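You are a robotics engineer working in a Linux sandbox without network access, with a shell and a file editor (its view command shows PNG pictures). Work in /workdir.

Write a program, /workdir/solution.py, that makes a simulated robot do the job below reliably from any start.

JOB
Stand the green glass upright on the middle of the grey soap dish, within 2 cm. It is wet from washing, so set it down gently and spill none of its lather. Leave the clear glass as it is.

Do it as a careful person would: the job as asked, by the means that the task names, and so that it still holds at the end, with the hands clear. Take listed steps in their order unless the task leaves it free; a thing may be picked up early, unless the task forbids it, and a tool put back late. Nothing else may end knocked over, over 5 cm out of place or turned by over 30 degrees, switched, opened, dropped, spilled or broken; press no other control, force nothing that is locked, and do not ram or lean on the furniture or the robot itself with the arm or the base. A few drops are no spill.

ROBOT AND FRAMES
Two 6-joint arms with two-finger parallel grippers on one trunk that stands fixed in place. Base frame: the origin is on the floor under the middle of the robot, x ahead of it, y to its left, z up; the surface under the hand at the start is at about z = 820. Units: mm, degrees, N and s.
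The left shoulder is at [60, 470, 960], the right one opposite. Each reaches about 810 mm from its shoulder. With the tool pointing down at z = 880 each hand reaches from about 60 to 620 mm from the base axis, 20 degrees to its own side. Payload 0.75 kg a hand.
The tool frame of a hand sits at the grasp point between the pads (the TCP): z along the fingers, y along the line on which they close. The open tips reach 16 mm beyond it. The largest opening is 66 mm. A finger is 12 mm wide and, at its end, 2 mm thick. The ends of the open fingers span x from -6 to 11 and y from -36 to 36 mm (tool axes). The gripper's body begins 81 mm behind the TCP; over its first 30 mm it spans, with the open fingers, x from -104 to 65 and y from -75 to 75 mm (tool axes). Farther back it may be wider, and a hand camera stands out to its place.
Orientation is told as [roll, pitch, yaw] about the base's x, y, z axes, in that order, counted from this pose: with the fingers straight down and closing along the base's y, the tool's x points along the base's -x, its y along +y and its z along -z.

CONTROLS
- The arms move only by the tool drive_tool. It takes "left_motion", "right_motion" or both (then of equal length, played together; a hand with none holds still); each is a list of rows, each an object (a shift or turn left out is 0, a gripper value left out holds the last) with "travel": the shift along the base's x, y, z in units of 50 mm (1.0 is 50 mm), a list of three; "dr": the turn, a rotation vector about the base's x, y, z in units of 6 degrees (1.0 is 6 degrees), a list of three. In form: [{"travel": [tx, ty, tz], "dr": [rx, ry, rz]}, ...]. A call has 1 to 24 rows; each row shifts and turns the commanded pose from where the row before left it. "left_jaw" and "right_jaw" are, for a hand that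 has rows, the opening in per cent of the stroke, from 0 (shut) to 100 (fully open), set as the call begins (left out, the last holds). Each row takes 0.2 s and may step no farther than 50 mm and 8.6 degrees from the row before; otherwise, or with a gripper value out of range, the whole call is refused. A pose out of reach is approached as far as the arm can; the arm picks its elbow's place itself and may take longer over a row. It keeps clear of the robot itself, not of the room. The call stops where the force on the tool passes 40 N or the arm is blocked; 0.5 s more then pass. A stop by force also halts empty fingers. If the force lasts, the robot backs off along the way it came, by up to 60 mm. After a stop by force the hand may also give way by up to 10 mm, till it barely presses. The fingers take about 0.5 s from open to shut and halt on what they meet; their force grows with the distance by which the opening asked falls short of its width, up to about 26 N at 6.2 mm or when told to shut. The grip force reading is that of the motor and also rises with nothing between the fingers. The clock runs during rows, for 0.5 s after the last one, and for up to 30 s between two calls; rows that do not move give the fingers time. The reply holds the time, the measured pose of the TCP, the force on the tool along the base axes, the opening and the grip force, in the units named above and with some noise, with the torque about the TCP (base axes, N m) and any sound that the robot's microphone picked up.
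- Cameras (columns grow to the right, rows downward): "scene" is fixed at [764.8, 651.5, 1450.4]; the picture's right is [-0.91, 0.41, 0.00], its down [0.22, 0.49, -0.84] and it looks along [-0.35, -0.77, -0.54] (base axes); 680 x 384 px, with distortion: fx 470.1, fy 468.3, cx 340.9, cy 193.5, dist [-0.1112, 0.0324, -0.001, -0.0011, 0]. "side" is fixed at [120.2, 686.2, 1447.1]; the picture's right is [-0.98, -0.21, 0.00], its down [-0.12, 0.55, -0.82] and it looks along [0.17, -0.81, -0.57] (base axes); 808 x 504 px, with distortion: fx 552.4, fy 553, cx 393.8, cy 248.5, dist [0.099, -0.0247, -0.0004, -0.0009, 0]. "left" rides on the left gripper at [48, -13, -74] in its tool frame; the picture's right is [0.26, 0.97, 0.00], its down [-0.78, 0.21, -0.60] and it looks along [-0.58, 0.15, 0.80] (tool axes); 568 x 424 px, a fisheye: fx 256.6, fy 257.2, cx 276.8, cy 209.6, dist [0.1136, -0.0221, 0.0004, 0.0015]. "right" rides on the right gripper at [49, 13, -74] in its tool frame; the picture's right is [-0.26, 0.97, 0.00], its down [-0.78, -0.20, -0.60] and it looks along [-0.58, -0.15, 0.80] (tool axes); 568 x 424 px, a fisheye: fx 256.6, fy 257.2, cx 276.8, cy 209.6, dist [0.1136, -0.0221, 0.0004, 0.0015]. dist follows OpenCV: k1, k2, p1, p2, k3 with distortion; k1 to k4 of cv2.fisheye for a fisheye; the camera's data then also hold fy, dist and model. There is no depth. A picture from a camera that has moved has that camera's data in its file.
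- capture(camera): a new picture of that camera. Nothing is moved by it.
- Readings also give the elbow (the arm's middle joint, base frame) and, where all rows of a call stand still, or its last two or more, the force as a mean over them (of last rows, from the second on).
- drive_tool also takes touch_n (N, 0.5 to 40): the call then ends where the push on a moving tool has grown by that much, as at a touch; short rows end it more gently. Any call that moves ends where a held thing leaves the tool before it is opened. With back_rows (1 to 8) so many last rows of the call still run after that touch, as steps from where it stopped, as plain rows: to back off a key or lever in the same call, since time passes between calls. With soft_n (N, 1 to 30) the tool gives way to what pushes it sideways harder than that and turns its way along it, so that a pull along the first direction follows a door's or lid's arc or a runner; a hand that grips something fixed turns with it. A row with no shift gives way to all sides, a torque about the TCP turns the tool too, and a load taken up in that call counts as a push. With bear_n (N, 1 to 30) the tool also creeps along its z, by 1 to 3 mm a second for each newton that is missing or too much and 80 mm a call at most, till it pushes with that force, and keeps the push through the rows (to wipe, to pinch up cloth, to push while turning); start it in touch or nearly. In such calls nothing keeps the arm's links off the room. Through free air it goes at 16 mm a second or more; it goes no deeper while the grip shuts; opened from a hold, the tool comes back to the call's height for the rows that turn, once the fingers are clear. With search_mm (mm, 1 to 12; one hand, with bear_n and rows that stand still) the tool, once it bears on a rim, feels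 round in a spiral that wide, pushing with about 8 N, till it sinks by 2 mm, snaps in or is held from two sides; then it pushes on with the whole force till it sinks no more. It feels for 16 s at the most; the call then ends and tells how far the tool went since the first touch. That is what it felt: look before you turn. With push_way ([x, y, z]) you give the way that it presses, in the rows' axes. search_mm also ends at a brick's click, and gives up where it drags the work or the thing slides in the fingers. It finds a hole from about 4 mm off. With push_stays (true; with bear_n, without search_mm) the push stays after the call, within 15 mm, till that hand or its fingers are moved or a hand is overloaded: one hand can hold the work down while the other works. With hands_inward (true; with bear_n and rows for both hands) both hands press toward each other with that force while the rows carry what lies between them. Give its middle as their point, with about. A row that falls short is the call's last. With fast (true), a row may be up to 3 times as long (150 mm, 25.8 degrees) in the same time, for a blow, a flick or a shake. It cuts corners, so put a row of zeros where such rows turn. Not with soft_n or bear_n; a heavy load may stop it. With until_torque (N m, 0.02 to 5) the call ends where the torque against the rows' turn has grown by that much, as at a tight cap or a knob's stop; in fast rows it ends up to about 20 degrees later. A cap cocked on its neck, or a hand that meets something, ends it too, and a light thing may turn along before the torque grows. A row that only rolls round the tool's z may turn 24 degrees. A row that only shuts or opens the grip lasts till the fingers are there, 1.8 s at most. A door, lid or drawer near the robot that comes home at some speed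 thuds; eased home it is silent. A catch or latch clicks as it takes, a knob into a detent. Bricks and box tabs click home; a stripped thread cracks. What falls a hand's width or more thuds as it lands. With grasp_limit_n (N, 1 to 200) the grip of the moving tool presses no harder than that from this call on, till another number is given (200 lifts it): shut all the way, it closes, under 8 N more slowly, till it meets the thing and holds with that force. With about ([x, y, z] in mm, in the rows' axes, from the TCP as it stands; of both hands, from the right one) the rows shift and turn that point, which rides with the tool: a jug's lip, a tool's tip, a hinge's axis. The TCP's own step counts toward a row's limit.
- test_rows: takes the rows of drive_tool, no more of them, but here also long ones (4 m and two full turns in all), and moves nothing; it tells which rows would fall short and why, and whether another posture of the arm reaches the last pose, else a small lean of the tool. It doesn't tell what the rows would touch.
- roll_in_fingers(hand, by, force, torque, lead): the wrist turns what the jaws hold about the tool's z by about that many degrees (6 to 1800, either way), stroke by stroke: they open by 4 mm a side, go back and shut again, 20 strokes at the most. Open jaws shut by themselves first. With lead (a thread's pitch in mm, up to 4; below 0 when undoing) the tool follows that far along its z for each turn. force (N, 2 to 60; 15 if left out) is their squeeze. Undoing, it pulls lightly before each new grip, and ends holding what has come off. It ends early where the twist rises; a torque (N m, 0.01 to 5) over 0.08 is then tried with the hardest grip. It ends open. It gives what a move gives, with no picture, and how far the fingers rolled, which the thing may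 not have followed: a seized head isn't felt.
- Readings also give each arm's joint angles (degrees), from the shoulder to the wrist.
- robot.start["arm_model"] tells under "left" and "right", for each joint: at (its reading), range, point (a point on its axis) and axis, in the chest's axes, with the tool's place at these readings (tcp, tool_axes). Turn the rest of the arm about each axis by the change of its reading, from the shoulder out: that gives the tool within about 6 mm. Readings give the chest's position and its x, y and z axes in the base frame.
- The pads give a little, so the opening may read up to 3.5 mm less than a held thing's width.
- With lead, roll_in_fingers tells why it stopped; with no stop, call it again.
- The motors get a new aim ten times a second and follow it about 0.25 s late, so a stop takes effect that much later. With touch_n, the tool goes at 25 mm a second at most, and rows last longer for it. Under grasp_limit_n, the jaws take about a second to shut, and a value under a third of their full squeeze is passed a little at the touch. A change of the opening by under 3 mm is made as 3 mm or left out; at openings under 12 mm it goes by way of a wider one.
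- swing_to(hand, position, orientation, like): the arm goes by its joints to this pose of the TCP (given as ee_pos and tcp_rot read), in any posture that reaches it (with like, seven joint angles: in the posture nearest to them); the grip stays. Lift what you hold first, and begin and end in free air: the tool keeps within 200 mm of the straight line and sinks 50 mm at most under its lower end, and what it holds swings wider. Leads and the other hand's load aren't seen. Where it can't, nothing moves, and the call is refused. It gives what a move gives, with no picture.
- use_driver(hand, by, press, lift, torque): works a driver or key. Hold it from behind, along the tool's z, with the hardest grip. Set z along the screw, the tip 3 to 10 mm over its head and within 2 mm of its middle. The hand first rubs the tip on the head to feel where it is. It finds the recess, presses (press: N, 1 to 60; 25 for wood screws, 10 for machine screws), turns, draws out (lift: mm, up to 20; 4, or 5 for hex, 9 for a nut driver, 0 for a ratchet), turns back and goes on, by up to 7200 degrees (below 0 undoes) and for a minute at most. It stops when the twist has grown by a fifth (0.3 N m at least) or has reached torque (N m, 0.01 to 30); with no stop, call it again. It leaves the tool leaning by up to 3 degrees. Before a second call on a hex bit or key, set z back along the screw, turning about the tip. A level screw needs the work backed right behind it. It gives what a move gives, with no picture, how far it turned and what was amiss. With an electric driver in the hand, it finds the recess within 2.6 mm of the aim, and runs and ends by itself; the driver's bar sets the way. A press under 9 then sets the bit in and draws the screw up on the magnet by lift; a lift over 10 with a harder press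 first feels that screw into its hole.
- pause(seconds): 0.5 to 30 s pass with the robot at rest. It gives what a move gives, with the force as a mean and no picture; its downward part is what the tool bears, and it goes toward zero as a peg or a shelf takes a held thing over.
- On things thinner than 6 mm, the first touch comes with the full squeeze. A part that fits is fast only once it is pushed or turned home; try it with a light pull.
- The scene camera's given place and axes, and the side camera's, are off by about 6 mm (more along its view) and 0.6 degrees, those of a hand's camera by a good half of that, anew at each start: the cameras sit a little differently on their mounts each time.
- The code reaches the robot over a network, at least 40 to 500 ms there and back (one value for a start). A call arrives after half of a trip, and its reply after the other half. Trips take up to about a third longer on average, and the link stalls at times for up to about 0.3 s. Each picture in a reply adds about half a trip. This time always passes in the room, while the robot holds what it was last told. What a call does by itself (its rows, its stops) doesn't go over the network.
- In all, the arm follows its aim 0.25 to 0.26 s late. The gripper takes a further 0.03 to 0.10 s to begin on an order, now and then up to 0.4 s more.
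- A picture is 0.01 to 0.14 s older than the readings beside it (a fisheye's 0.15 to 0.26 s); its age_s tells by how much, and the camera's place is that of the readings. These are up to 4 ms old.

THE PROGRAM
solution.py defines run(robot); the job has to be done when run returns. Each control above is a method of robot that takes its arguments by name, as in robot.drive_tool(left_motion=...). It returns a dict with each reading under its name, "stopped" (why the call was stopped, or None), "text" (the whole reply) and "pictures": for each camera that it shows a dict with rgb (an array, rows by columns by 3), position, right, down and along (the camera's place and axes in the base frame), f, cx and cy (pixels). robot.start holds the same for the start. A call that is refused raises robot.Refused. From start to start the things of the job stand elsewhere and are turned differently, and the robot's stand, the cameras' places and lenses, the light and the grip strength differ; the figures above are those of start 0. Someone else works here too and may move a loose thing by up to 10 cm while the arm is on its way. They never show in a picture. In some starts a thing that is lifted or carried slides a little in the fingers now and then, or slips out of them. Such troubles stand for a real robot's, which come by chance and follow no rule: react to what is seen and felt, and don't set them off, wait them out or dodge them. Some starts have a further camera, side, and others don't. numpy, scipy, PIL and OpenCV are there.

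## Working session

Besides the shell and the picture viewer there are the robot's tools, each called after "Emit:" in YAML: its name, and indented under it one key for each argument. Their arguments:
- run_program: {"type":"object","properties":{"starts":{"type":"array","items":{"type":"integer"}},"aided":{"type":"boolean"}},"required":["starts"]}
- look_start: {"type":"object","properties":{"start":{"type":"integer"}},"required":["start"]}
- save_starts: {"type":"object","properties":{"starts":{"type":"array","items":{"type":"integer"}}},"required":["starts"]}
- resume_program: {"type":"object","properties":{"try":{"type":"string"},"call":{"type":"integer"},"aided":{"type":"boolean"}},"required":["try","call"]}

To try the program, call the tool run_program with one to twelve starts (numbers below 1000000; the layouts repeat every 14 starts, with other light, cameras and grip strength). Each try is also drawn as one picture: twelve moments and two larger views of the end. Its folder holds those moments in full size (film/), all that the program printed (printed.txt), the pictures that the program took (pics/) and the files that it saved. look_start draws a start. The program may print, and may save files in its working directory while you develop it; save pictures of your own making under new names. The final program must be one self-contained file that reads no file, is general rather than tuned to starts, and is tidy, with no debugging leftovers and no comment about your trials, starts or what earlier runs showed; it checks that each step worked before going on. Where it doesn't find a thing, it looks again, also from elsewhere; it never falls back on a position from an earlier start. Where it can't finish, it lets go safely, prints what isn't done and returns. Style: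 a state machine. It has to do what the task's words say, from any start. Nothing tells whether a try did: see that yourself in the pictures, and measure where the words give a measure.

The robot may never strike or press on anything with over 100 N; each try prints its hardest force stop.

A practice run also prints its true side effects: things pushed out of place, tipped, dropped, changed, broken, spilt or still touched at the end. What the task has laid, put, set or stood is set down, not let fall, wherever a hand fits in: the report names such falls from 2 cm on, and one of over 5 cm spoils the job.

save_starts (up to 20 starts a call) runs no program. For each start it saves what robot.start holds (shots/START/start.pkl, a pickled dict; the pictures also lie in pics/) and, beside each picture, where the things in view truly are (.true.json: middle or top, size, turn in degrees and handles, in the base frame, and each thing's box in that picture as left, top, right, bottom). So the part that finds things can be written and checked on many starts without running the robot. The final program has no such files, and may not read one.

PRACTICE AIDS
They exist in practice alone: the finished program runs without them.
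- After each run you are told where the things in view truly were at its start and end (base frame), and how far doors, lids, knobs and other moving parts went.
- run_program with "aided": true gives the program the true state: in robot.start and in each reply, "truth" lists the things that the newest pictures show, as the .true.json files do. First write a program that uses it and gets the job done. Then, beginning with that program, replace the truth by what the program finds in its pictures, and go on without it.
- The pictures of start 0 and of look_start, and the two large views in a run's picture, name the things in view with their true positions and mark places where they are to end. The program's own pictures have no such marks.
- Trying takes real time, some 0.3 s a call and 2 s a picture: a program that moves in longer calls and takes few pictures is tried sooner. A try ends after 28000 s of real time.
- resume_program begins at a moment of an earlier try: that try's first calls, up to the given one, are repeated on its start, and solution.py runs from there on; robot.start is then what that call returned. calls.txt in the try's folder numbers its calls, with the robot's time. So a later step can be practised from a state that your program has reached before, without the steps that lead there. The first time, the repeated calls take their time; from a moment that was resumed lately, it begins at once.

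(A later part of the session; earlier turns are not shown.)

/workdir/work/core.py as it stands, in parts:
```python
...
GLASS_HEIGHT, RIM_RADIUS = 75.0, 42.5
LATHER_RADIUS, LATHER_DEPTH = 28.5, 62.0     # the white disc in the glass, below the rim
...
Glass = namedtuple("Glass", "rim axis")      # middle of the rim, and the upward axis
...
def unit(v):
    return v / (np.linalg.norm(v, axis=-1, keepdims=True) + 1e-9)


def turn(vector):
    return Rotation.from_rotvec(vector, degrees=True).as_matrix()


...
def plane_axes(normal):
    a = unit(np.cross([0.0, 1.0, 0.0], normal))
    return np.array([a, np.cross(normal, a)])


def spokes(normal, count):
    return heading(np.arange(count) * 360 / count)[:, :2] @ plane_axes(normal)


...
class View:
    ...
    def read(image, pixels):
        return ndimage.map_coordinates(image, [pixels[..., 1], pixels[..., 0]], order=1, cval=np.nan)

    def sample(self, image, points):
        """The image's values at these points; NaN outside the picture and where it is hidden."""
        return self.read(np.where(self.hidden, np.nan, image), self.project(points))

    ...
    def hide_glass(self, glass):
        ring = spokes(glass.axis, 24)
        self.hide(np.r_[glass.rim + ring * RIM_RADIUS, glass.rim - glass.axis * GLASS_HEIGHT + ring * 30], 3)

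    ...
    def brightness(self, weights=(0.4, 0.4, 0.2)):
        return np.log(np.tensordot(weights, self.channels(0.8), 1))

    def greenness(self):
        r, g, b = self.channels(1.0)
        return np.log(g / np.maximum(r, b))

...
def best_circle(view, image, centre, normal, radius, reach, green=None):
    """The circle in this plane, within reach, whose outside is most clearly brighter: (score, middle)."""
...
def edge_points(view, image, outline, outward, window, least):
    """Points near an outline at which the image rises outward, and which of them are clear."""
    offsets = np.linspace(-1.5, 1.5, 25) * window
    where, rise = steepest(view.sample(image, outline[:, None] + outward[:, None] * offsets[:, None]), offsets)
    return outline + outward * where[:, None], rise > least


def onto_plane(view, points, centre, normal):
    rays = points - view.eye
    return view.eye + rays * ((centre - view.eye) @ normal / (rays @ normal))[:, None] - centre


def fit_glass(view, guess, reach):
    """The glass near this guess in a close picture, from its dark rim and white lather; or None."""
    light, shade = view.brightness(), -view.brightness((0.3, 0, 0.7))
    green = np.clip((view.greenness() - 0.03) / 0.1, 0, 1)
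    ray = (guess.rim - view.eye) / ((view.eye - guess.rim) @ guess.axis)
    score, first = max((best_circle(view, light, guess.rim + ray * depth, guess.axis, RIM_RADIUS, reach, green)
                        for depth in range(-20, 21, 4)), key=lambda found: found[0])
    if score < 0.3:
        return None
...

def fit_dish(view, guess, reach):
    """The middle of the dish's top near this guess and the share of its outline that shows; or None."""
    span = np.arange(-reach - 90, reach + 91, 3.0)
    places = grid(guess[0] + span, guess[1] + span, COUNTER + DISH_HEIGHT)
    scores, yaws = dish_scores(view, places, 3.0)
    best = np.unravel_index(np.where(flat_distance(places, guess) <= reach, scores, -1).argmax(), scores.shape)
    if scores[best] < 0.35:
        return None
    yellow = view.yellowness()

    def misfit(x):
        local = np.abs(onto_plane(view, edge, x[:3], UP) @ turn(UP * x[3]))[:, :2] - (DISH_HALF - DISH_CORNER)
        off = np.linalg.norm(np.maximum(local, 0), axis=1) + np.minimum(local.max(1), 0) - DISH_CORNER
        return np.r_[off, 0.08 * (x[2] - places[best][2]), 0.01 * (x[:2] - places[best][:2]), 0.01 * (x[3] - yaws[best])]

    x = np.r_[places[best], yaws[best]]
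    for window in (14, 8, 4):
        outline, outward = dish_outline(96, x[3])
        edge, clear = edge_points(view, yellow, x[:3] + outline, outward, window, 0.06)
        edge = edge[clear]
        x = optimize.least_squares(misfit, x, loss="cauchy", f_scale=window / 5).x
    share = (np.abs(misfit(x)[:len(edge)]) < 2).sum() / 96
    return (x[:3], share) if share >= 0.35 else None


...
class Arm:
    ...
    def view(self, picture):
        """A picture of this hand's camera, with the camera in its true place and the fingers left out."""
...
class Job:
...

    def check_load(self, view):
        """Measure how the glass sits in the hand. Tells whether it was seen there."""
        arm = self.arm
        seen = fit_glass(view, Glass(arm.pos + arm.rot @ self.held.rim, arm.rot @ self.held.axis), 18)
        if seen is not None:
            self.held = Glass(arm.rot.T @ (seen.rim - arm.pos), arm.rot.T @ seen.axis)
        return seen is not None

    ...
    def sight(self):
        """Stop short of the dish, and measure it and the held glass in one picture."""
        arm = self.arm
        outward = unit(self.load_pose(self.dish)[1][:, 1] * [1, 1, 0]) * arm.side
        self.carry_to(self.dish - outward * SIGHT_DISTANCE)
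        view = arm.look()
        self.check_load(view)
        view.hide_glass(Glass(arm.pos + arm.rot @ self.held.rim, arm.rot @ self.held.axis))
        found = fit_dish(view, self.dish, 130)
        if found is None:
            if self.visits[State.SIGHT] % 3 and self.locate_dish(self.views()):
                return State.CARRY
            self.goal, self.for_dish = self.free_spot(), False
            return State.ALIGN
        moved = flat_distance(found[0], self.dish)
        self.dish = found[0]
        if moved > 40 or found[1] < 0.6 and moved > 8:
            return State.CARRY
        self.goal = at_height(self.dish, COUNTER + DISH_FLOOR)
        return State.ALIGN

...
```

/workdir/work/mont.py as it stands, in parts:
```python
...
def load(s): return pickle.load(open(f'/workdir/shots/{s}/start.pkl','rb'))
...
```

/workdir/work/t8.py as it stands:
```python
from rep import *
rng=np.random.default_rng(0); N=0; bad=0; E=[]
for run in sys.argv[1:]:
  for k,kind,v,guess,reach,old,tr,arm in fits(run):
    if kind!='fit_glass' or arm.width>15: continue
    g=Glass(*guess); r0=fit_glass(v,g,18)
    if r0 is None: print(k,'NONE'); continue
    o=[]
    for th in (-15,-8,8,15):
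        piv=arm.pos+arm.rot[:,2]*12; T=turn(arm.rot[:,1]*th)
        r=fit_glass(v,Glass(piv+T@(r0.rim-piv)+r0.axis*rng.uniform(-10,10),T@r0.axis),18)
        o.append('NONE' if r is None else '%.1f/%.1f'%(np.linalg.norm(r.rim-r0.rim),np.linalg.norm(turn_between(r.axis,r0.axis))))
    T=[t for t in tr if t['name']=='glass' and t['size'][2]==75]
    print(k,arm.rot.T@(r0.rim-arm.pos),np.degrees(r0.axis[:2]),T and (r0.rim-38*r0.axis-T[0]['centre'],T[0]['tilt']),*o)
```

```bash
cd /workdir/work; python - <<'EOF'
s=open('core.py').read()
a=s.index('def fit_glass('); b=s.index('def fit_dish(')
s=s[:a]+'''def fit_glass(view, guess, reach, swing=None):
    """The glass near this guess in a close picture, from its dark rim and white lather; or None.

    With swing, a direction, the glass may also have tilted about that direction.
    """
    light, shade = view.brightness(), -view.brightness((0.3, 0, 0.7))
    green = np.clip((view.greenness() - 0.03) / 0.1, 0, 1)
    ray = (guess.rim - view.eye) / ((view.eye - guess.rim) @ guess.axis)
    score, first = 0, None
    for angle in (0, -7, 7, -14, 14, -21, 21) if swing is not None else (0,):
        axis = turn(swing * angle) @ guess.axis if angle else guess.axis
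        for depth in np.arange(-21, 22, 3):
            found, rim = best_circle(view, light, guess.rim + ray * depth, axis, RIM_RADIUS, reach, green)
            if found > score:
                score, first = found, Glass(rim, axis)
        if score > 0.85:
            break
    if score < 0.4:
        return None

    def circle_edge(image, centre, normal, radius, window):
        ring = spokes(normal, 90)
        points, clear = edge_points(view, image, centre + ring * radius, ring, window, 0.13)
        return points[clear]

    def off_circle(points, centre, normal, radius):
        return np.linalg.norm(onto_plane(view, points, centre, normal), axis=1) - radius

    def glass_of(x):
        return Glass(x[:3], unit(first.axis + np.radians(x[3:]) @ plane_axes(first.axis)))

    def misfit(x):
        rim, axis = glass_of(x)
        return np.r_[off_circle(rim_edge, rim, axis, RIM_RADIUS), 0.06 * x[3:], 0.02 * (rim - first.rim),
                     0.4 * off_circle(lather_edge, rim - axis * LATHER_DEPTH, axis, LATHER_RADIUS)]

    x, lather_edge = np.r_[first.rim, 0, 0], np.zeros((0, 3))
    for window in (2.5, 2, 1.5):
        rim, axis = glass_of(x)
        rim_edge = circle_edge(light, rim, axis, RIM_RADIUS, window)
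        if window == 2:
            score, lather = best_circle(view, shade, rim - axis * LATHER_DEPTH, axis, LATHER_RADIUS, 9)
            if score > 0.35:
                lather_edge = circle_edge(shade, lather, axis, LATHER_RADIUS, 2.5)
        x = optimize.least_squares(misfit, x, loss="cauchy", f_scale=0.5).x
    glass = glass_of(x)
    visible = np.isfinite(view.sample(light, glass.rim + spokes(glass.axis, 90) * RIM_RADIUS)).sum()
    close = (np.abs(off_circle(rim_edge, *glass, RIM_RADIUS)) < 0.7).sum()
    return glass if close >= max(20, visible / 2) else None


'''+s[b:]
s=s.replace("fit_glass(view, Glass(arm.pos + arm.rot @ self.held.rim, arm.rot @ self.held.axis), 18)","fit_glass(view, self.load(), 14, swing=arm.rot[:, 1])")
s=s.replace("view.hide_glass(Glass(arm.pos + arm.rot @ self.held.rim, arm.rot @ self.held.axis))","view.hide_glass(self.load())")
s=s.replace('''    def check_load(''','''    def load(self):
        """Where the held glass is now."""
        return Glass(self.arm.pos + self.arm.rot @ self.held.rim, self.arm.rot @ self.held.axis)

    def check_load(''')
open('core.py','w').write(s)
EOF
sed -i 's/fit_glass(v,g,18)/fit_glass(v,g,14,arm.rot[:,1])/; s/T@r0.axis),18)/T@r0.axis),14,arm.rot[:,1])/' t8.py; time python t8.py 014
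```

```text
18 [  2.5  38.8 -13. ] [-4. -2.] (array([-0.5,  1.8, -3.1]), 3) 1.0/4.4 3.0/7.2 1.6/4.6 3.4/4.5
42 [  2.2  38.9 -24. ] [-0.7 -1.3] (array([-2. ,  0.1, -0.2]), 4) 0.6/0.4 0.2/0.0 0.2/0.0 15.2/9.7
46 [  1.3  38.9 -18. ] [ 0.8 -2.7] (array([-1.8,  1.4, -0.8]), 5) 0.9/0.3 0.8/0.2 12.7/7.0 0.1/0.1
77 [  2.5 -39.  -15.5] [1.3 3.4] (array([-0.5,  2.8,  2.2]), 1) 0.1/0.1 0.5/0.2 0.5/0.3 0.4/0.2
80 [  2.4 -39.1 -15.5] [0.8 3.9] (array([-0.6,  2.4,  1.3]), 2) 0.8/0.4 0.6/0.4 0.6/0.3 0.8/0.4
99 NONE
134 [  3.2 -37.1 -19.7] [1.1 2.2] (array([-3.2,  4.2,  3. ]), 3) 0.5/1.2 0.7/1.4 4.7/2.4 4.7/2.4
153 NONE
177 [  2.7 -37.8 -16.6] [1.4 4.6] (array([-0.8,  3.4,  3.2]), 3) 0.1/0.1 0.1/0.1 0.2/0.1 NONE
180 [  2.8 -38.3 -16.1] [1.1 3.8] (array([-0.2,  2.2,  1.9]), 2) 0.1/0.1 0.2/0.1 0.4/0.3 0.5/0.4
202 [  2.4 -39.2 -18. ] [1.1 3.3] (array([0.1, 1.4, 1.4]), 1) 0.1/0.1 0.1/0.0 1.1/0.6 0.1/0.1
205 [  2.3 -39.3 -17.8] [0.9 3.9] (array([1. , 1.5, 1.7]), 2) 0.1/0.0 0.0/0.0 13.5/5.8 0.3/0.2
227 [  2.6 -38.5 -18. ] [1.2 4.4] (array([-0.6,  2.9,  2.3]), 2) 0.1/0.1 0.4/0.2 0.5/0.2 0.3/0.2
230 [  2.6 -39.  -17.2] [1.3 3.7] (array([1. , 2.2, 1.6]), 1) 0.3/0.2 0.1/0.0 0.1/0.0 0.3/0.2
257 [  2.3 -37.6 -19.2] [1.4 4.4] (array([-0.6,  2.4,  2.2]), 2) 0.2/0.1 0.2/0.1 0.5/0.2 0.3/0.1
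260 [  2.3 -38.1 -18.6] [0.6 3.4] (array([-0.3,  2.6,  1.6]), 2) 0.7/0.5 1.0/0.4 0.3/0.3 0.1/0.1
283 [  1.2 -37.6 -23.7] [1.7 4. ] (array([-1.1,  3.4,  2.3]), 2) 0.1/0.1 0.1/0.1 1.2/0.9 0.1/0.1
286 [  1.2 -37.4 -23.9] [1.3 3.9] (array([-0.9,  3.3,  2.1]), 2) 0.2/0.1 0.2/0.1 0.1/0.1 0.3/0.2
309 [  1.2 -38.2 -18.2] [1.3 3.8] (array([-0.8,  2.7,  2.5]), 2) 0.1/0.1 0.1/0.2 0.1/0.2 0.2/0.1
312 [  1.3 -39.6 -14.8] [0.7 3.7] (array([1.4, 0.7, 2.2]), 1) 0.1/0.0 0.1/0.1 0.1/0.0 0.2/0.2
334 [  2.7 -38.6 -17.7] [1.1 3.9] (array([0.2, 1.5, 1.7]), 2) 0.1/0.0 0.3/0.1 0.1/0.1 0.2/0.1
337 [  2.6 -38.7 -17.6] [1.2 3.8] (array([-0.1,  2.5,  1.5]), 2) 0.1/0.0 0.1/0.1 3.3/1.7 1.3/0.5
real	0m17.998s
user	0m27.737s
sys	0m0.075s
```

```bash
cd /workdir/work; wc -l core.py dev.py; cat core.py
```

```text
  932 core.py
   45 dev.py
  977 total
"""Stand the green glass upright on the middle of the grey soap dish.

The glass is wider than the jaws, so a hand pinches its wall at the rim. Where
one arm can't reach both the glass and the dish, the glass is set down on the
counter between the arms and the other hand takes it on from there.
Lengths are in mm, angles in degrees, places in the base frame.
"""
from collections import Counter, namedtuple
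from enum import Enum, auto

import cv2
import numpy as np
from scipy import ndimage, optimize
from scipy.spatial.transform import Rotation

UP = np.array([0.0, 0.0, 1.0])

# The things
COUNTER = 820.0
GLASS_HEIGHT, RIM_RADIUS = 75.0, 42.5
LATHER_RADIUS, LATHER_DEPTH = 28.5, 62.0     # the white disc in the glass, below the rim
DISH_HALF, DISH_CORNER = np.array([62.5, 45.0]), 22.0
DISH_HEIGHT, DISH_FLOOR = 24.0, 9.0

# The robot
JOINTS = [0, 1, 3, 4, 5, 6]                  # of the seven that are read, those that turn
JOINT_PLAY = np.array([0.2, 1.25, 0.45, 0.2, 0.3, 0.2])   # lag that friction causes
HAND_LENGTH = 200.0                          # from the wrist to the TCP
EASY_REACH, FULL_REACH = 578.0, 596.0        # from the shoulder to the wrist
ROW_TIME = 0.2
TOOL_DOWN = np.diag([-1.0, 1.0, -1.0])
FINGERTIP = np.array([[12.5, 12.9, -5.8], [9.0, -0.2, 16.8], [-1.1, -0.5, 16.2], [-11.4, 2.4, -11.8]])

# The handling
LEAN = 13.0                                  # of the tool, to lie along the flared wall
GRIP_FORCE = 15.0
JAW_OPEN = 55
LOOK_BACK = 90.0                             # along the tool, from the pinch
CARRY_HEIGHT = 42.0                          # of the glass's foot over the counter
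SIGHT_DISTANCE = 125.0                       # short of the dish, where the load doesn't hide it
CENTRED, TOLERANCE = 10.0, 20.0

Glass = namedtuple("Glass", "rim axis")      # middle of the rim, and the upward axis


# ---------------------------------------------------------------- geometry

def unit(v):
    return v / (np.linalg.norm(v, axis=-1, keepdims=True) + 1e-9)


def turn(vector):
    return Rotation.from_rotvec(vector, degrees=True).as_matrix()


def turn_vector(matrix):
    return Rotation.from_matrix(matrix).as_rotvec(degrees=True)


def turn_between(a, b):
    """The rotation vector that takes direction a to direction b."""
    return unit(np.cross(a, b)) * np.degrees(np.arccos(np.clip(a @ b, -1, 1)))


def heading(angle):
    a = np.radians(angle)
    return np.stack([np.cos(a), np.sin(a), np.zeros_like(a)], -1)


def flat_distance(a, b):
    return np.linalg.norm(np.asarray(a)[..., :2] - np.asarray(b)[..., :2], axis=-1)


def at_height(point, z):
    point = np.array(point, float)
    point[..., 2] = z
    return point


def plane_axes(normal):
    a = unit(np.cross([0.0, 1.0, 0.0], normal))
    return np.array([a, np.cross(normal, a)])


def spokes(normal, count):
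    return heading(np.arange(count) * 360 / count)[:, :2] @ plane_axes(normal)


def grid(xs, ys, z):
    x, y = np.meshgrid(xs, ys, indexing="ij")
    return np.stack([x, y, np.full(x.shape, float(z))], -1)


def dish_outline(count, yaw):
    """Evenly spaced points of the dish's outline about its middle, and their outward normals."""
    angle = np.arange(721) / 2 + 0.25
    normal = heading(angle)[:, :2]
    point = np.sign(normal) * (DISH_HALF - DISH_CORNER) + DISH_CORNER * normal
    length = np.r_[0, np.cumsum(np.linalg.norm(np.diff(point, axis=0), axis=1))]
    even = (np.arange(count) + 0.5) * length[-1] / count
    point = np.stack([np.interp(even, length, point[:, 0]), np.interp(even, length, point[:, 1]), 0 * even], -1)
    return point @ turn(UP * yaw).T, heading(np.interp(even, length, angle) + yaw)


# ---------------------------------------------------------------- pictures

class View:
    """A picture and its camera. Colour maps are logarithmic, so that light and shade matter little."""

    def __init__(self, picture):
        self.rgb = np.asarray(picture["rgb"], np.float32)
        self.eye = np.array(picture["position"], float)
        self.axes = np.array([picture[k] for k in ("right", "down", "along")], float)
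        self.focal = np.array([picture["f"], picture.get("fy", picture["f"])])
        self.middle = np.array([picture["cx"], picture["cy"]])
        self.dist = list(picture.get("dist", [])) + [0.0] * 5
        self.fisheye = picture.get("model") == "fisheye"
        self.hidden = np.zeros(self.rgb.shape[:2], np.uint8)

    def project(self, points):
        x, y, z = np.moveaxis((points - self.eye) @ self.axes.T, -1, 0)
        k = self.dist
        if self.fisheye:
            r = np.hypot(x, y) + 1e-9
            angle = np.arctan2(r, z)
            scale = angle * np.polyval([k[3], k[2], k[1], k[0], 1], angle ** 2) / r
            u, v, valid = x * scale, y * scale, angle < 1.4
        else:
            a, b = x / np.maximum(z, 1), y / np.maximum(z, 1)
            r2 = a * a + b * b
            scale = np.polyval([k[4], k[1], k[0], 1], r2)
            u = a * scale + 2 * k[2] * a * b + k[3] * (r2 + 2 * a * a)
            v = b * scale + k[2] * (r2 + 2 * b * b) + 2 * k[3] * a * b
            valid = r2 < 1.5
        return np.where(valid[..., None], np.stack([u, v], -1) * self.focal + self.middle, -9.0)

    @staticmethod
    def read(image, pixels):
        return ndimage.map_coordinates(image, [pixels[..., 1], pixels[..., 0]], order=1, cval=np.nan)

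    def sample(self, image, points):
        """The image's values at these points; NaN outside the picture and where it is hidden."""
        return self.read(np.where(self.hidden, np.nan, image), self.project(points))

    def hide(self, points, margin):
        """Leave out what lies behind the convex hull of these points."""
        pixels = self.project(points)
        hull = cv2.convexHull(np.int32(pixels[(pixels != -9.0).all(-1)]))
        if hull is not None:
            cv2.fillConvexPoly(self.hidden, hull, 1)
            cv2.polylines(self.hidden, [hull], True, 1, 2 * margin)

    def hide_glass(self, glass):
        ring = spokes(glass.axis, 24)
        self.hide(np.r_[glass.rim + ring * RIM_RADIUS, glass.rim - glass.axis * GLASS_HEIGHT + ring * 30], 3)

    def channels(self, blur):
        return np.moveaxis(cv2.GaussianBlur(self.rgb, (0, 0), blur) + 5, -1, 0)

    def brightness(self, weights=(0.4, 0.4, 0.2)):
        return np.log(np.tensordot(weights, self.channels(0.8), 1))

    def greenness(self):
        r, g, b = self.channels(1.0)
        return np.log(g / np.maximum(r, b))

    def yellowness(self):
        r, g, b = self.channels(1.2)
        return np.log((r + g) / 2 / b)

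    def purpleness(self):
        r, g, b = self.channels(1.5)
        return np.log(np.minimum(r, b) / g)


def steepest(profiles, offsets):
    """For each profile, where it rises most over eight samples, and by how much."""
    rise = np.nan_to_num(profiles[:, 8:] - profiles[:, :-8])
    best = rise.argmax(1)
    inner = (best > 0) & (best < rise.shape[1] - 1)
    return offsets[4:-4][best], rise.max(1) * inner


def camera_shift(view, origin, axes, width):
    """How far a hand's camera sits from its given place (tool axes), told by the open fingertips."""
    sides = np.repeat([-1.0, 1.0], 18)[:, None]
    steps = np.repeat(np.diff(FINGERTIP, axis=0), 6, 0)
    edge = np.repeat(FINGERTIP[:-1], 6, 0) + steps * np.tile(np.linspace(0.15, 0.85, 6), 3)[:, None]
    mirror = np.c_[np.ones(36), sides, np.ones(36)]
    edge = np.tile(edge + [0, width / 2, 0], (2, 1)) * mirror

    def pixels(shift):
        return view.project(origin + (edge - shift) @ axes.T)

    along = unit(pixels(-unit(np.tile(steps, (2, 1))) * mirror) - pixels(0))
    outward = along[:, ::-1] * [-1, 1] * sides
    light = np.log(view.channels(0.8).max(0))
    trials = np.mgrid[-10:11, -8:9, -12:13].reshape(3, -1).T.astype(float)
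    at = pixels(trials[:, None])
    contrast = np.nan_to_num(view.read(light, at + 2.5 * outward) - view.read(light, at - 2.5 * outward))
    fit = np.clip(contrast / 0.5, 0, 1).mean(1)
    if fit.max() < 0.6:
        return np.zeros(3)
    first = trials[fit.argmax()]
    offsets = np.arange(-4, 4.1, 0.25)
    where, _ = steepest(view.read(np.exp(light), pixels(first)[:, None] + outward[:, None] * offsets[:, None]), offsets)
    found = pixels(first) + outward * where[:, None]
    return optimize.least_squares(lambda s: np.r_[((pixels(s) - found) * outward).sum(1), 0.1 * s],
                                  first, loss="soft_l1", f_scale=0.7).x


def glass_scores(view, places):
    """How well the picture shows a dark green tumbler standing on each of these places (up to 1)."""
    green = np.clip((view.greenness() - 0.04) / 0.12, 0, 1)
    away = unit((places - view.eye) * [1, 1, 0])[..., None, :]
    across = np.cross(away, UP)

    def rings(*specs):
        parts = [(z, r, heading(np.array(angles, float))) for z, r, angles in specs]
        return np.concatenate([places[..., None, :] + z * UP + r * (h[:, :1] * away + h[:, 1:2] * across)
                               for z, r, h in parts], -2)

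    def mean(image, points):
        return np.nan_to_num(view.sample(image, points)).mean(-1)

    inside = rings((70, 34, range(0, 360, 45)), (45, 31, range(22, 360, 45)), (15, 27, range(90, 271, 45)))
    around = rings((82, 56, range(-90, 91, 30)), (40, 52, (-90, 90)), (0, 46, range(90, 271, 30)))
    light = np.exp(view.brightness((0, 1, 0)))
    darker = np.clip((1 - mean(light, inside) / (mean(light, around) + 1e-6)) / 0.25, 0.3, 1)
    return (mean(green, inside) - mean(green, around)) * darker


def dish_scores(view, places, step):
    """How well the picture shows the grey dish on each place of a grid (up to 1), and at which yaw."""
    tops = at_height(places, COUNTER + DISH_HEIGHT)
    pad = int(90 / step)
    yellow = np.pad(view.sample(view.yellowness(), tops), pad, constant_values=np.nan)
    rows, cols = places.shape[:2]

    def shifted(offset):
        i, j = np.round(offset[:2] / step).astype(int) + pad
        return yellow[i:i + rows, j:j + cols]

    yaws, scores = np.arange(0, 180, 15), []
    for yaw in yaws:
        outline, outward = dish_outline(24, yaw)
        core = np.fmax.reduce([shifted(p / 2) for p in outline[::4]]) - 0.05
        contrast = [shifted(p + 14 * n) - np.fmax(shifted(p - 8 * n), core) for p, n in zip(outline, outward)]
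        scores.append(np.nan_to_num(np.clip(np.array(contrast) / 0.15, -0.5, 1)).mean(0))
    purple = ndimage.uniform_filter(np.nan_to_num(view.sample(view.purpleness(), tops)), int(60 / step))
    return np.max(scores, 0) * np.clip((0.2 - purple) / 0.1, 0.3, 1), yaws[np.argmax(scores, 0)]


def bare_counter(view, places):
    """For each place, the share of a patch round it that shows nothing but the beige counter."""
    patches = places[:, None] + np.concatenate([spokes(UP, 12) * r for r in (15, 38, 60)])
    yellow = view.sample(view.yellowness(), patches)
    if np.isnan(yellow).all():
        return np.zeros(len(places))
    usual = np.nanpercentile(yellow, 65)
    return (np.abs(yellow - usual) < 0.1).mean(1) * (usual > 0.1)


def visible_mean(values):
    """The mean over the first axis of what isn't NaN, lowered where less than half is there."""
    return np.nansum(values, 0) / np.maximum(np.isfinite(values).sum(0), len(values) / 2)


def best_circle(view, image, centre, normal, radius, reach, green=None):
    """The circle in this plane, within reach, whose outside is most clearly brighter: (score, middle)."""
    half = int(reach + radius + 4)
    span = np.arange(-half, half + 1.0)
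    plane = centre + grid(span, span, 0)[..., :2] @ plane_axes(normal)
    light = view.sample(image, plane)

    def shifted(values, offset):
        i, j = half + np.round(offset).astype(int)
        return values[i - reach:i + reach + 1, j - reach:j + reach + 1]

    ring = spokes(UP, 60)[:, :2]
    contrast = np.array([shifted(light, d * (radius + 1.5)) - shifted(light, d * (radius - 1.2)) for d in ring])
    score = visible_mean(np.clip(contrast / 0.4, -0.25, 1))
    if green is not None:
        green = view.sample(green, plane)
        share = visible_mean(np.array([shifted(green, d * (radius - inset)) for d in ring[::3] for inset in (6, 14)]))
        score = score * np.clip(share / 0.25, 0, 1)
    i, j = np.unravel_index(score.argmax(), score.shape)
    return score[i, j], plane[half - reach + i, half - reach + j]


def edge_points(view, image, outline, outward, window, least):
    """Points near an outline at which the image rises outward, and which of them are clear."""
    offsets = np.linspace(-1.5, 1.5, 25) * window
    where, rise = steepest(view.sample(image, outline[:, None] + outward[:, None] * offsets[:, None]), offsets)
    return outline + outward * where[:, None], rise > least


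def onto_plane(view, points, centre, normal):
    rays = points - view.eye
    return view.eye + rays * ((centre - view.eye) @ normal / (rays @ normal))[:, None] - centre


def fit_glass(view, guess, reach, swing=None):
    """The glass near this guess in a close picture, from its dark rim and white lather; or None.

    With swing, a direction, the glass may also have tilted about that direction.
    """
    light, shade = view.brightness(), -view.brightness((0.3, 0, 0.7))
    green = np.clip((view.greenness() - 0.03) / 0.1, 0, 1)
    ray = (guess.rim - view.eye) / ((view.eye - guess.rim) @ guess.axis)
    score, first = 0, None
    for angle in (0, -7, 7, -14, 14, -21, 21) if swing is not None else (0,):
        axis = turn(swing * angle) @ guess.axis if angle else guess.axis
        for depth in np.arange(-21, 22, 3):
            found, rim = best_circle(view, light, guess.rim + ray * depth, axis, RIM_RADIUS, reach, green)
            if found > score:
                score, first = found, Glass(rim, axis)
        if score > 0.85:
            break
    if score < 0.4:
        return None

    def circle_edge(image, centre, normal, radius, window):
        ring = spokes(normal, 90)
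        points, clear = edge_points(view, image, centre + ring * radius, ring, window, 0.13)
        return points[clear]

    def off_circle(points, centre, normal, radius):
        return np.linalg.norm(onto_plane(view, points, centre, normal), axis=1) - radius

    def glass_of(x):
        return Glass(x[:3], unit(first.axis + np.radians(x[3:]) @ plane_axes(first.axis)))

    def misfit(x):
        rim, axis = glass_of(x)
        return np.r_[off_circle(rim_edge, rim, axis, RIM_RADIUS), 0.06 * x[3:], 0.02 * (rim - first.rim),
                     0.4 * off_circle(lather_edge, rim - axis * LATHER_DEPTH, axis, LATHER_RADIUS)]

    x, lather_edge = np.r_[first.rim, 0, 0], np.zeros((0, 3))
    for window in (2.5, 2, 1.5):
        rim, axis = glass_of(x)
        rim_edge = circle_edge(light, rim, axis, RIM_RADIUS, window)
        if window == 2:
            score, lather = best_circle(view, shade, rim - axis * LATHER_DEPTH, axis, LATHER_RADIUS, 9)
            if score > 0.35:
                lather_edge = circle_edge(shade, lather, axis, LATHER_RADIUS, 2.5)
< truncated lines 351-592 >
...to()
    END = auto()


class Job:
    """Each state is a method that does one step, checks it and names the next state."""

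    MOST_VISITS = 12

    def __init__(self, robot):
        self.robot = robot
        self.arms = [Arm(robot, "left"), Arm(robot, "right")]
        self.visits = Counter()
        self.arm = None          # the arm at work
        self.tilt = 0            # of its pinch
        self.glass = None        # where the glass was last seen standing
        self.held = None         # the glass in the tool's axes, while it is in the hand
        self.pick = None         # the tool's axes when it closed
        self.dish = None         # middle of the dish's top
        self.spots = None        # places between the arms, and how bare they look
        self.goal = None         # where the glass's foot is to be set down
        self.for_dish = False    # whether that is the dish
        self.nudge = None        # from a glass that stands off the dish's middle to that middle
        self.trouble = None

    def run(self):
        state = State.SURVEY
        while state is not State.END:
            self.visits[state] += 1
            if self.visits[state] > self.MOST_VISITS and not self.visits[State.GIVE_UP]:
                state = self.fail(f"the step {state.name} failed again and again")
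                continue
            try:
                state = getattr(self, state.name.lower())()
            except (Stopped, self.robot.Refused) as reason:
                print(f"{state.name} was stopped: {reason}")
                state = State.END if state in (State.GIVE_UP, State.FINISH) else State.RECOVER

    def fail(self, trouble):
        self.trouble = trouble
        return State.GIVE_UP

    # ---- finding

    def views(self):
        """Pictures of all cameras, each with how far off (mm) it may put things on the counter."""
        names = self.robot.start["pictures"]
        if self.visits[State.SURVEY] == 1 and self.arm is None:
            pictures = names
        else:
            pictures = {name: self.robot.capture(camera=name)["pictures"][name] for name in names}
        hands = {arm.name: arm for arm in self.arms}
        return [(hands[name].view(picture), 36) if name in hands else (View(picture), 12)
                for name, picture in pictures.items()]

    def locate(self, views, scorer, last, least):
        """The place within reach on which the cameras agree best, or None if it scores too little."""
        step = 6.0
        places = grid(np.arange(120, 900, step), np.arange(-760, 760, step), COUNTER)
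        total = np.zeros(places.shape[:2])
        for view, error in views:
            score = np.maximum(scorer(view, places, step), 0) ** 2
            total += 0.8 * ndimage.maximum_filter(score, 2 * int(error / step) + 1) + 0.2 * score
        total *= np.min([flat_distance(places, arm.shoulder) for arm in self.arms], 0) < 800
        if last is not None:
            total *= np.where(flat_distance(places, last) < 170, 1, 0.5)
        best = np.unravel_index(ndimage.gaussian_filter(total, 1).argmax(), total.shape)
        return places[best] if total[best] >= least else None

    def locate_dish(self, views):
        place = self.locate(views, lambda *args: dish_scores(*args)[0], self.dish, 0.5)
        if place is not None:
            self.dish = place + UP * DISH_HEIGHT
        return place is not None

    def survey(self):
        views = self.views()
        last = None if self.glass is None else self.glass.rim
        place = self.locate(views, lambda view, places, _: glass_scores(view, places), last, 0.3)
        if not self.locate_dish(views) and self.dish is None or place is None:
            return State.SEARCH
        self.glass, self.nudge = Glass(place + UP * GLASS_HEIGHT, UP), None
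        if self.spots is None:
            places = grid(np.arange(320, 500, 10), np.arange(-40, 41, 10), COUNTER).reshape(-1, 3)
            places = places[np.max([flat_distance(places, arm.shoulder) for arm in self.arms], 0) < 625]
            self.spots = places, np.max([bare_counter(view, places) for view, _ in views], 0)
        return State.PLAN

    def search(self):
        """Move the hands, so that their cameras see other parts and the arms hide other parts."""
        stands = [(300, 300, 1080), (470, 260, 1100), (280, 140, 1080), (400, 420, 1130)]
        if self.visits[State.SEARCH] > 2 * len(stands):
            return self.fail("the green glass or the soap dish can't be found")
        x, y, z = stands[(self.visits[State.SEARCH] - 1) % len(stands)]
        for arm in self.arms:
            arm.travel(np.array([x, y * arm.side, z], float), TOOL_DOWN, 100)
        return State.SURVEY

    def park(self, arm):
        pos = np.array([300.0, 310.0 * arm.side, 1060.0])
        if np.linalg.norm(pos - arm.pos) > 40:
            arm.travel(pos, TOOL_DOWN, 100)

    # ---- taking the glass

    def reaches_dish(self, arm, tilt):
        """Whether the arm, with this pinch, reaches both the dish and the place to sight it from."""
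        rim = at_height(self.dish, COUNTER + CARRY_HEIGHT + GLASS_HEIGHT)
        return arm.stretch(*pinch_pose(arm, rim, tilt)) < EASY_REACH - 30

    def plan(self):
        tilts = {arm: least_tilt(arm, self.glass.rim) for arm in self.arms}
        able = [arm for arm in self.arms if tilts[arm] is not None]
        if not able:
            self.trouble = "the green glass is out of reach"
            return State.SEARCH
        self.arm = min(able, key=lambda arm: (not self.reaches_dish(arm, tilts[arm]), tilts[arm]))
        self.tilt = tilts[self.arm]
        for arm in self.arms:
            if arm is not self.arm:
                self.park(arm)
        return State.APPROACH

    def approach(self):
        pos, rot = pinch_pose(self.arm, self.glass.rim, self.tilt)
        self.arm.travel(pos - rot[:, 2] * LOOK_BACK, rot, JAW_OPEN)
        view = self.arm.look()
        guess = Glass(self.glass.rim, UP)
        seen = fit_glass(view, guess, 35) or fit_glass(view, guess, 120)
        if seen is None or seen.axis[2] < np.cos(np.radians(35)):
            return State.SEARCH if self.visits[State.APPROACH] % 2 == 0 else State.SURVEY
        moved = flat_distance(seen.rim, self.glass.rim)
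        self.glass = seen
        if moved > 30:
            self.nudge = None
        return State.PLAN if moved > 30 or least_tilt(self.arm, seen.rim) != self.tilt and moved > 8 else State.STRADDLE

    def straddle(self):
        """Slide the open fingers down over the wall and centre them on it."""
        arm = self.arm
        pos, rot = pinch_pose(arm, self.glass.rim, self.tilt)
        arm.move(pos - rot[:, 2] * 58, rot, 60)
        arm.move(pos, rot, 40)
        for _ in range(3):
            seen = fit_glass(arm.look(), self.glass, 25)
            if seen is None:
                break
            self.glass = seen
            pos, rot = pinch_pose(arm, seen.rim, self.tilt)
            miss = np.linalg.norm(pos - arm.pos)
            if abs((pos - arm.pos) @ rot[:, 1]) > 15:
                break
            arm.settle(pos, rot, 25)
            if miss < 6:
                return State.GRIP
        arm.withdraw(LOOK_BACK)
        return State.APPROACH

    def grip(self):
        arm = self.arm
        self.pick = arm.rot
        self.held = Glass(arm.rot.T @ (self.glass.rim - arm.pos), arm.rot.T @ self.glass.axis)
        arm.set_jaw(0, 8, grasp_limit_n=GRIP_FORCE)
        if 0.8 < arm.width < 16:
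            return State.LIFT
        self.goal, self.for_dish = None, False
        return State.RELEASE

    def load(self):
        """Where the held glass is now."""
        return Glass(self.arm.pos + self.arm.rot @ self.held.rim, self.arm.rot @ self.held.axis)

    def check_load(self, view):
        """Measure how the glass sits in the hand. Tells whether it was seen there."""
        arm = self.arm
        seen = fit_glass(view, self.load(), 14, swing=arm.rot[:, 1])
        if seen is not None:
            self.held = Glass(arm.rot.T @ (seen.rim - arm.pos), arm.rot.T @ seen.axis)
        return seen is not None

    def load_pose(self, foot):
        """The tool's pose at which the held glass stands upright with its foot here."""
        arm = self.arm
        error = turn_between(self.pick @ self.held.axis, self.glass.axis)
        size = np.linalg.norm(error)
        rot = turn(unit(error) * np.clip(size - 1.5, 0, 15)) @ self.pick
        rot = turn(UP * (arm.bearing(foot) - arm.bearing(self.glass.rim))) @ rot
        tilted = turn(turn_between(self.glass.axis, UP))
        axis = rot @ self.pick.T @ tilted @ self.pick @ self.held.axis
        return foot + axis * GLASS_HEIGHT - rot @ self.held.rim, rot

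    def lift(self):
        arm = self.arm
        rise = max(COUNTER + CARRY_HEIGHT + GLASS_HEIGHT - self.glass.rim[2], 25)
        inward = -heading(arm.bearing(self.glass.rim)) * np.clip(arm.stretch(arm.pos, arm.rot) - 560, 0, 15)
        before = self.held
        arm.move(arm.pos + UP * rise + inward, arm.rot, 30)
        if arm.width < 0.8:
            return State.RECOVER
        seen = self.check_load(arm.look())
        slid = np.linalg.norm(self.held.rim - before.rim) > 16
        swung = np.linalg.norm(turn_between(self.held.axis, before.axis)) > 14
        if (not seen or slid or swung) and self.visits[State.LIFT] < 7:
            self.goal, self.for_dish = self.glass.rim - UP * GLASS_HEIGHT, False
            return State.ALIGN
        return State.CARRY

    # ---- bringing it over

    def free_spot(self):
        """A bare place on the counter that both hands reach, well away from the dish."""
        places, bare = self.spots
        room = np.minimum(flat_distance(places, self.dish), 205)
        return places[np.argmax(100 * bare + room - 0.1 * flat_distance(places, places.mean(0)))]

    def carry_to(self, place):
        self.arm.move(*self.load_pose(at_height(place, COUNTER + CARRY_HEIGHT)), 90)
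        if self.arm.width < 0.8:
            raise Stopped("the hand is empty")

    def carry(self):
        self.for_dish = self.reaches_dish(self.arm, self.tilt)
        if self.for_dish and self.nudge is not None:
            self.goal = at_height(self.glass.rim + self.nudge, COUNTER + DISH_FLOOR)
            return State.ALIGN
        if self.for_dish:
            return State.SIGHT
        self.goal = self.free_spot()
        self.carry_to(self.goal)
        self.check_load(self.arm.look())
        return State.ALIGN

    def sight(self):
        """Stop short of the dish, and measure it and the held glass in one picture."""
        arm = self.arm
        outward = unit(self.load_pose(self.dish)[1][:, 1] * [1, 1, 0]) * arm.side
        self.carry_to(self.dish - outward * SIGHT_DISTANCE)
        view = arm.look()
        self.check_load(view)
        view.hide_glass(self.load())
        found = fit_dish(view, self.dish, 130)
        if found is None:
            if self.visits[State.SIGHT] % 3 and self.locate_dish(self.views()):
                return State.CARRY
            self.goal, self.for_dish = self.free_spot(), False
            return State.ALIGN
        moved = flat_distance(found[0], self.dish)
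        self.dish = found[0]
        if moved > 40 or found[1] < 0.6 and moved > 8:
            return State.CARRY
        self.goal = at_height(self.dish, COUNTER + DISH_FLOOR)
        return State.ALIGN

    def align(self):
        self.carry_to(self.goal)
        self.arm.settle(*self.load_pose(at_height(self.goal, COUNTER + CARRY_HEIGHT)), 30)
        return State.LOWER

    def lower(self):
        """Ease the glass down until it stands."""
        arm = self.arm
        pos, rot = self.load_pose(self.goal)
        arm.move(pos + UP * 16, rot, 25)
        landed = arm.feel_down(45)
        if not landed or arm.pos[2] - pos[2] > 13 and self.visits[State.LOWER] < 6:
            arm.move(pos + UP * (COUNTER + CARRY_HEIGHT - self.goal[2]), rot, 30)
            self.nudge = None
            self.locate_dish(self.views())
            return State.CARRY
        return State.RELEASE

    def release(self):
        arm = self.arm
        self.glass = Glass(arm.pos + arm.rot @ self.held.rim, UP)
        arm.send([arm.joints + arm.bias])
        arm.set_jaw(JAW_OPEN, 3)
        self.held = self.nudge = None
        arm.withdraw(LOOK_BACK)
        return State.VERIFY if self.for_dish else State.PLAN

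    def verify(self):
        """From higher up, measure the standing glass against the dish."""
        arm = self.arm
        pos, rot = pinch_pose(arm, self.glass.rim, 0)
        for aside in (-10, 35):
            arm.travel(pos - rot[:, 2] * 170 - rot[:, 0] * aside, rot, 100)
            view = arm.look()
            seen = fit_glass(view, self.glass, 60)
            if seen is not None:
                view.hide_glass(seen)
                found = fit_dish(view, seen.rim, 130)
                if found is not None:
                    break
        else:
            return State.SEARCH
        self.glass, self.dish = seen, found[0]
        nudge = self.dish - (seen.rim - seen.axis * (GLASS_HEIGHT + DISH_FLOOR - DISH_HEIGHT))
        off, tilt = np.linalg.norm(nudge[:2]), np.linalg.norm(turn_between(seen.axis, UP))
        if tilt < 12 and off < (CENTRED if self.visits[State.VERIFY] < 4 else TOLERANCE - 3):
            print(f"The green glass stands on the soap dish, {off:.0f} mm from its middle.")
            return State.FINISH
        self.nudge = nudge * [1, 1, 0] if off < 40 else None
        return State.PLAN

    # ---- ending, and trouble

    def recover(self):
        """After a stopped move: go on if the glass is still held, else get clear and look anew."""
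        arm = self.arm
        if arm is None:
            return State.SEARCH
        if self.held is not None:
            arm.set_jaw(0, 2)
            if arm.width >= 0.8:
                self.check_load(arm.look())
                return State.CARRY
            self.glass = Glass(at_height(arm.pos + arm.rot @ self.held.rim, COUNTER + GLASS_HEIGHT), UP)
            self.held = self.nudge = None
            arm.withdraw(60)
            return State.PLAN
        if arm.pos[2] < COUNTER + 130:
            arm.withdraw(60)
        return State.SURVEY

    def give_up(self):
        print(f"Not done: the green glass isn't known to stand on the soap dish, as {self.trouble}.")
        if self.held is not None:
            self.goal, self.for_dish = self.free_spot(), False
            self.align()
            pos, rot = self.load_pose(self.goal)
            self.arm.move(pos + UP * 16, rot, 25)
            self.arm.feel_down(45)
            self.release()
        return State.FINISH

    def finish(self):
        for arm in self.arms:
            if arm.pos[2] < COUNTER + 130:
                arm.withdraw(LOOK_BACK)
            self.park(arm)
        return State.END


def run(robot):
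    Job(robot).run()
```

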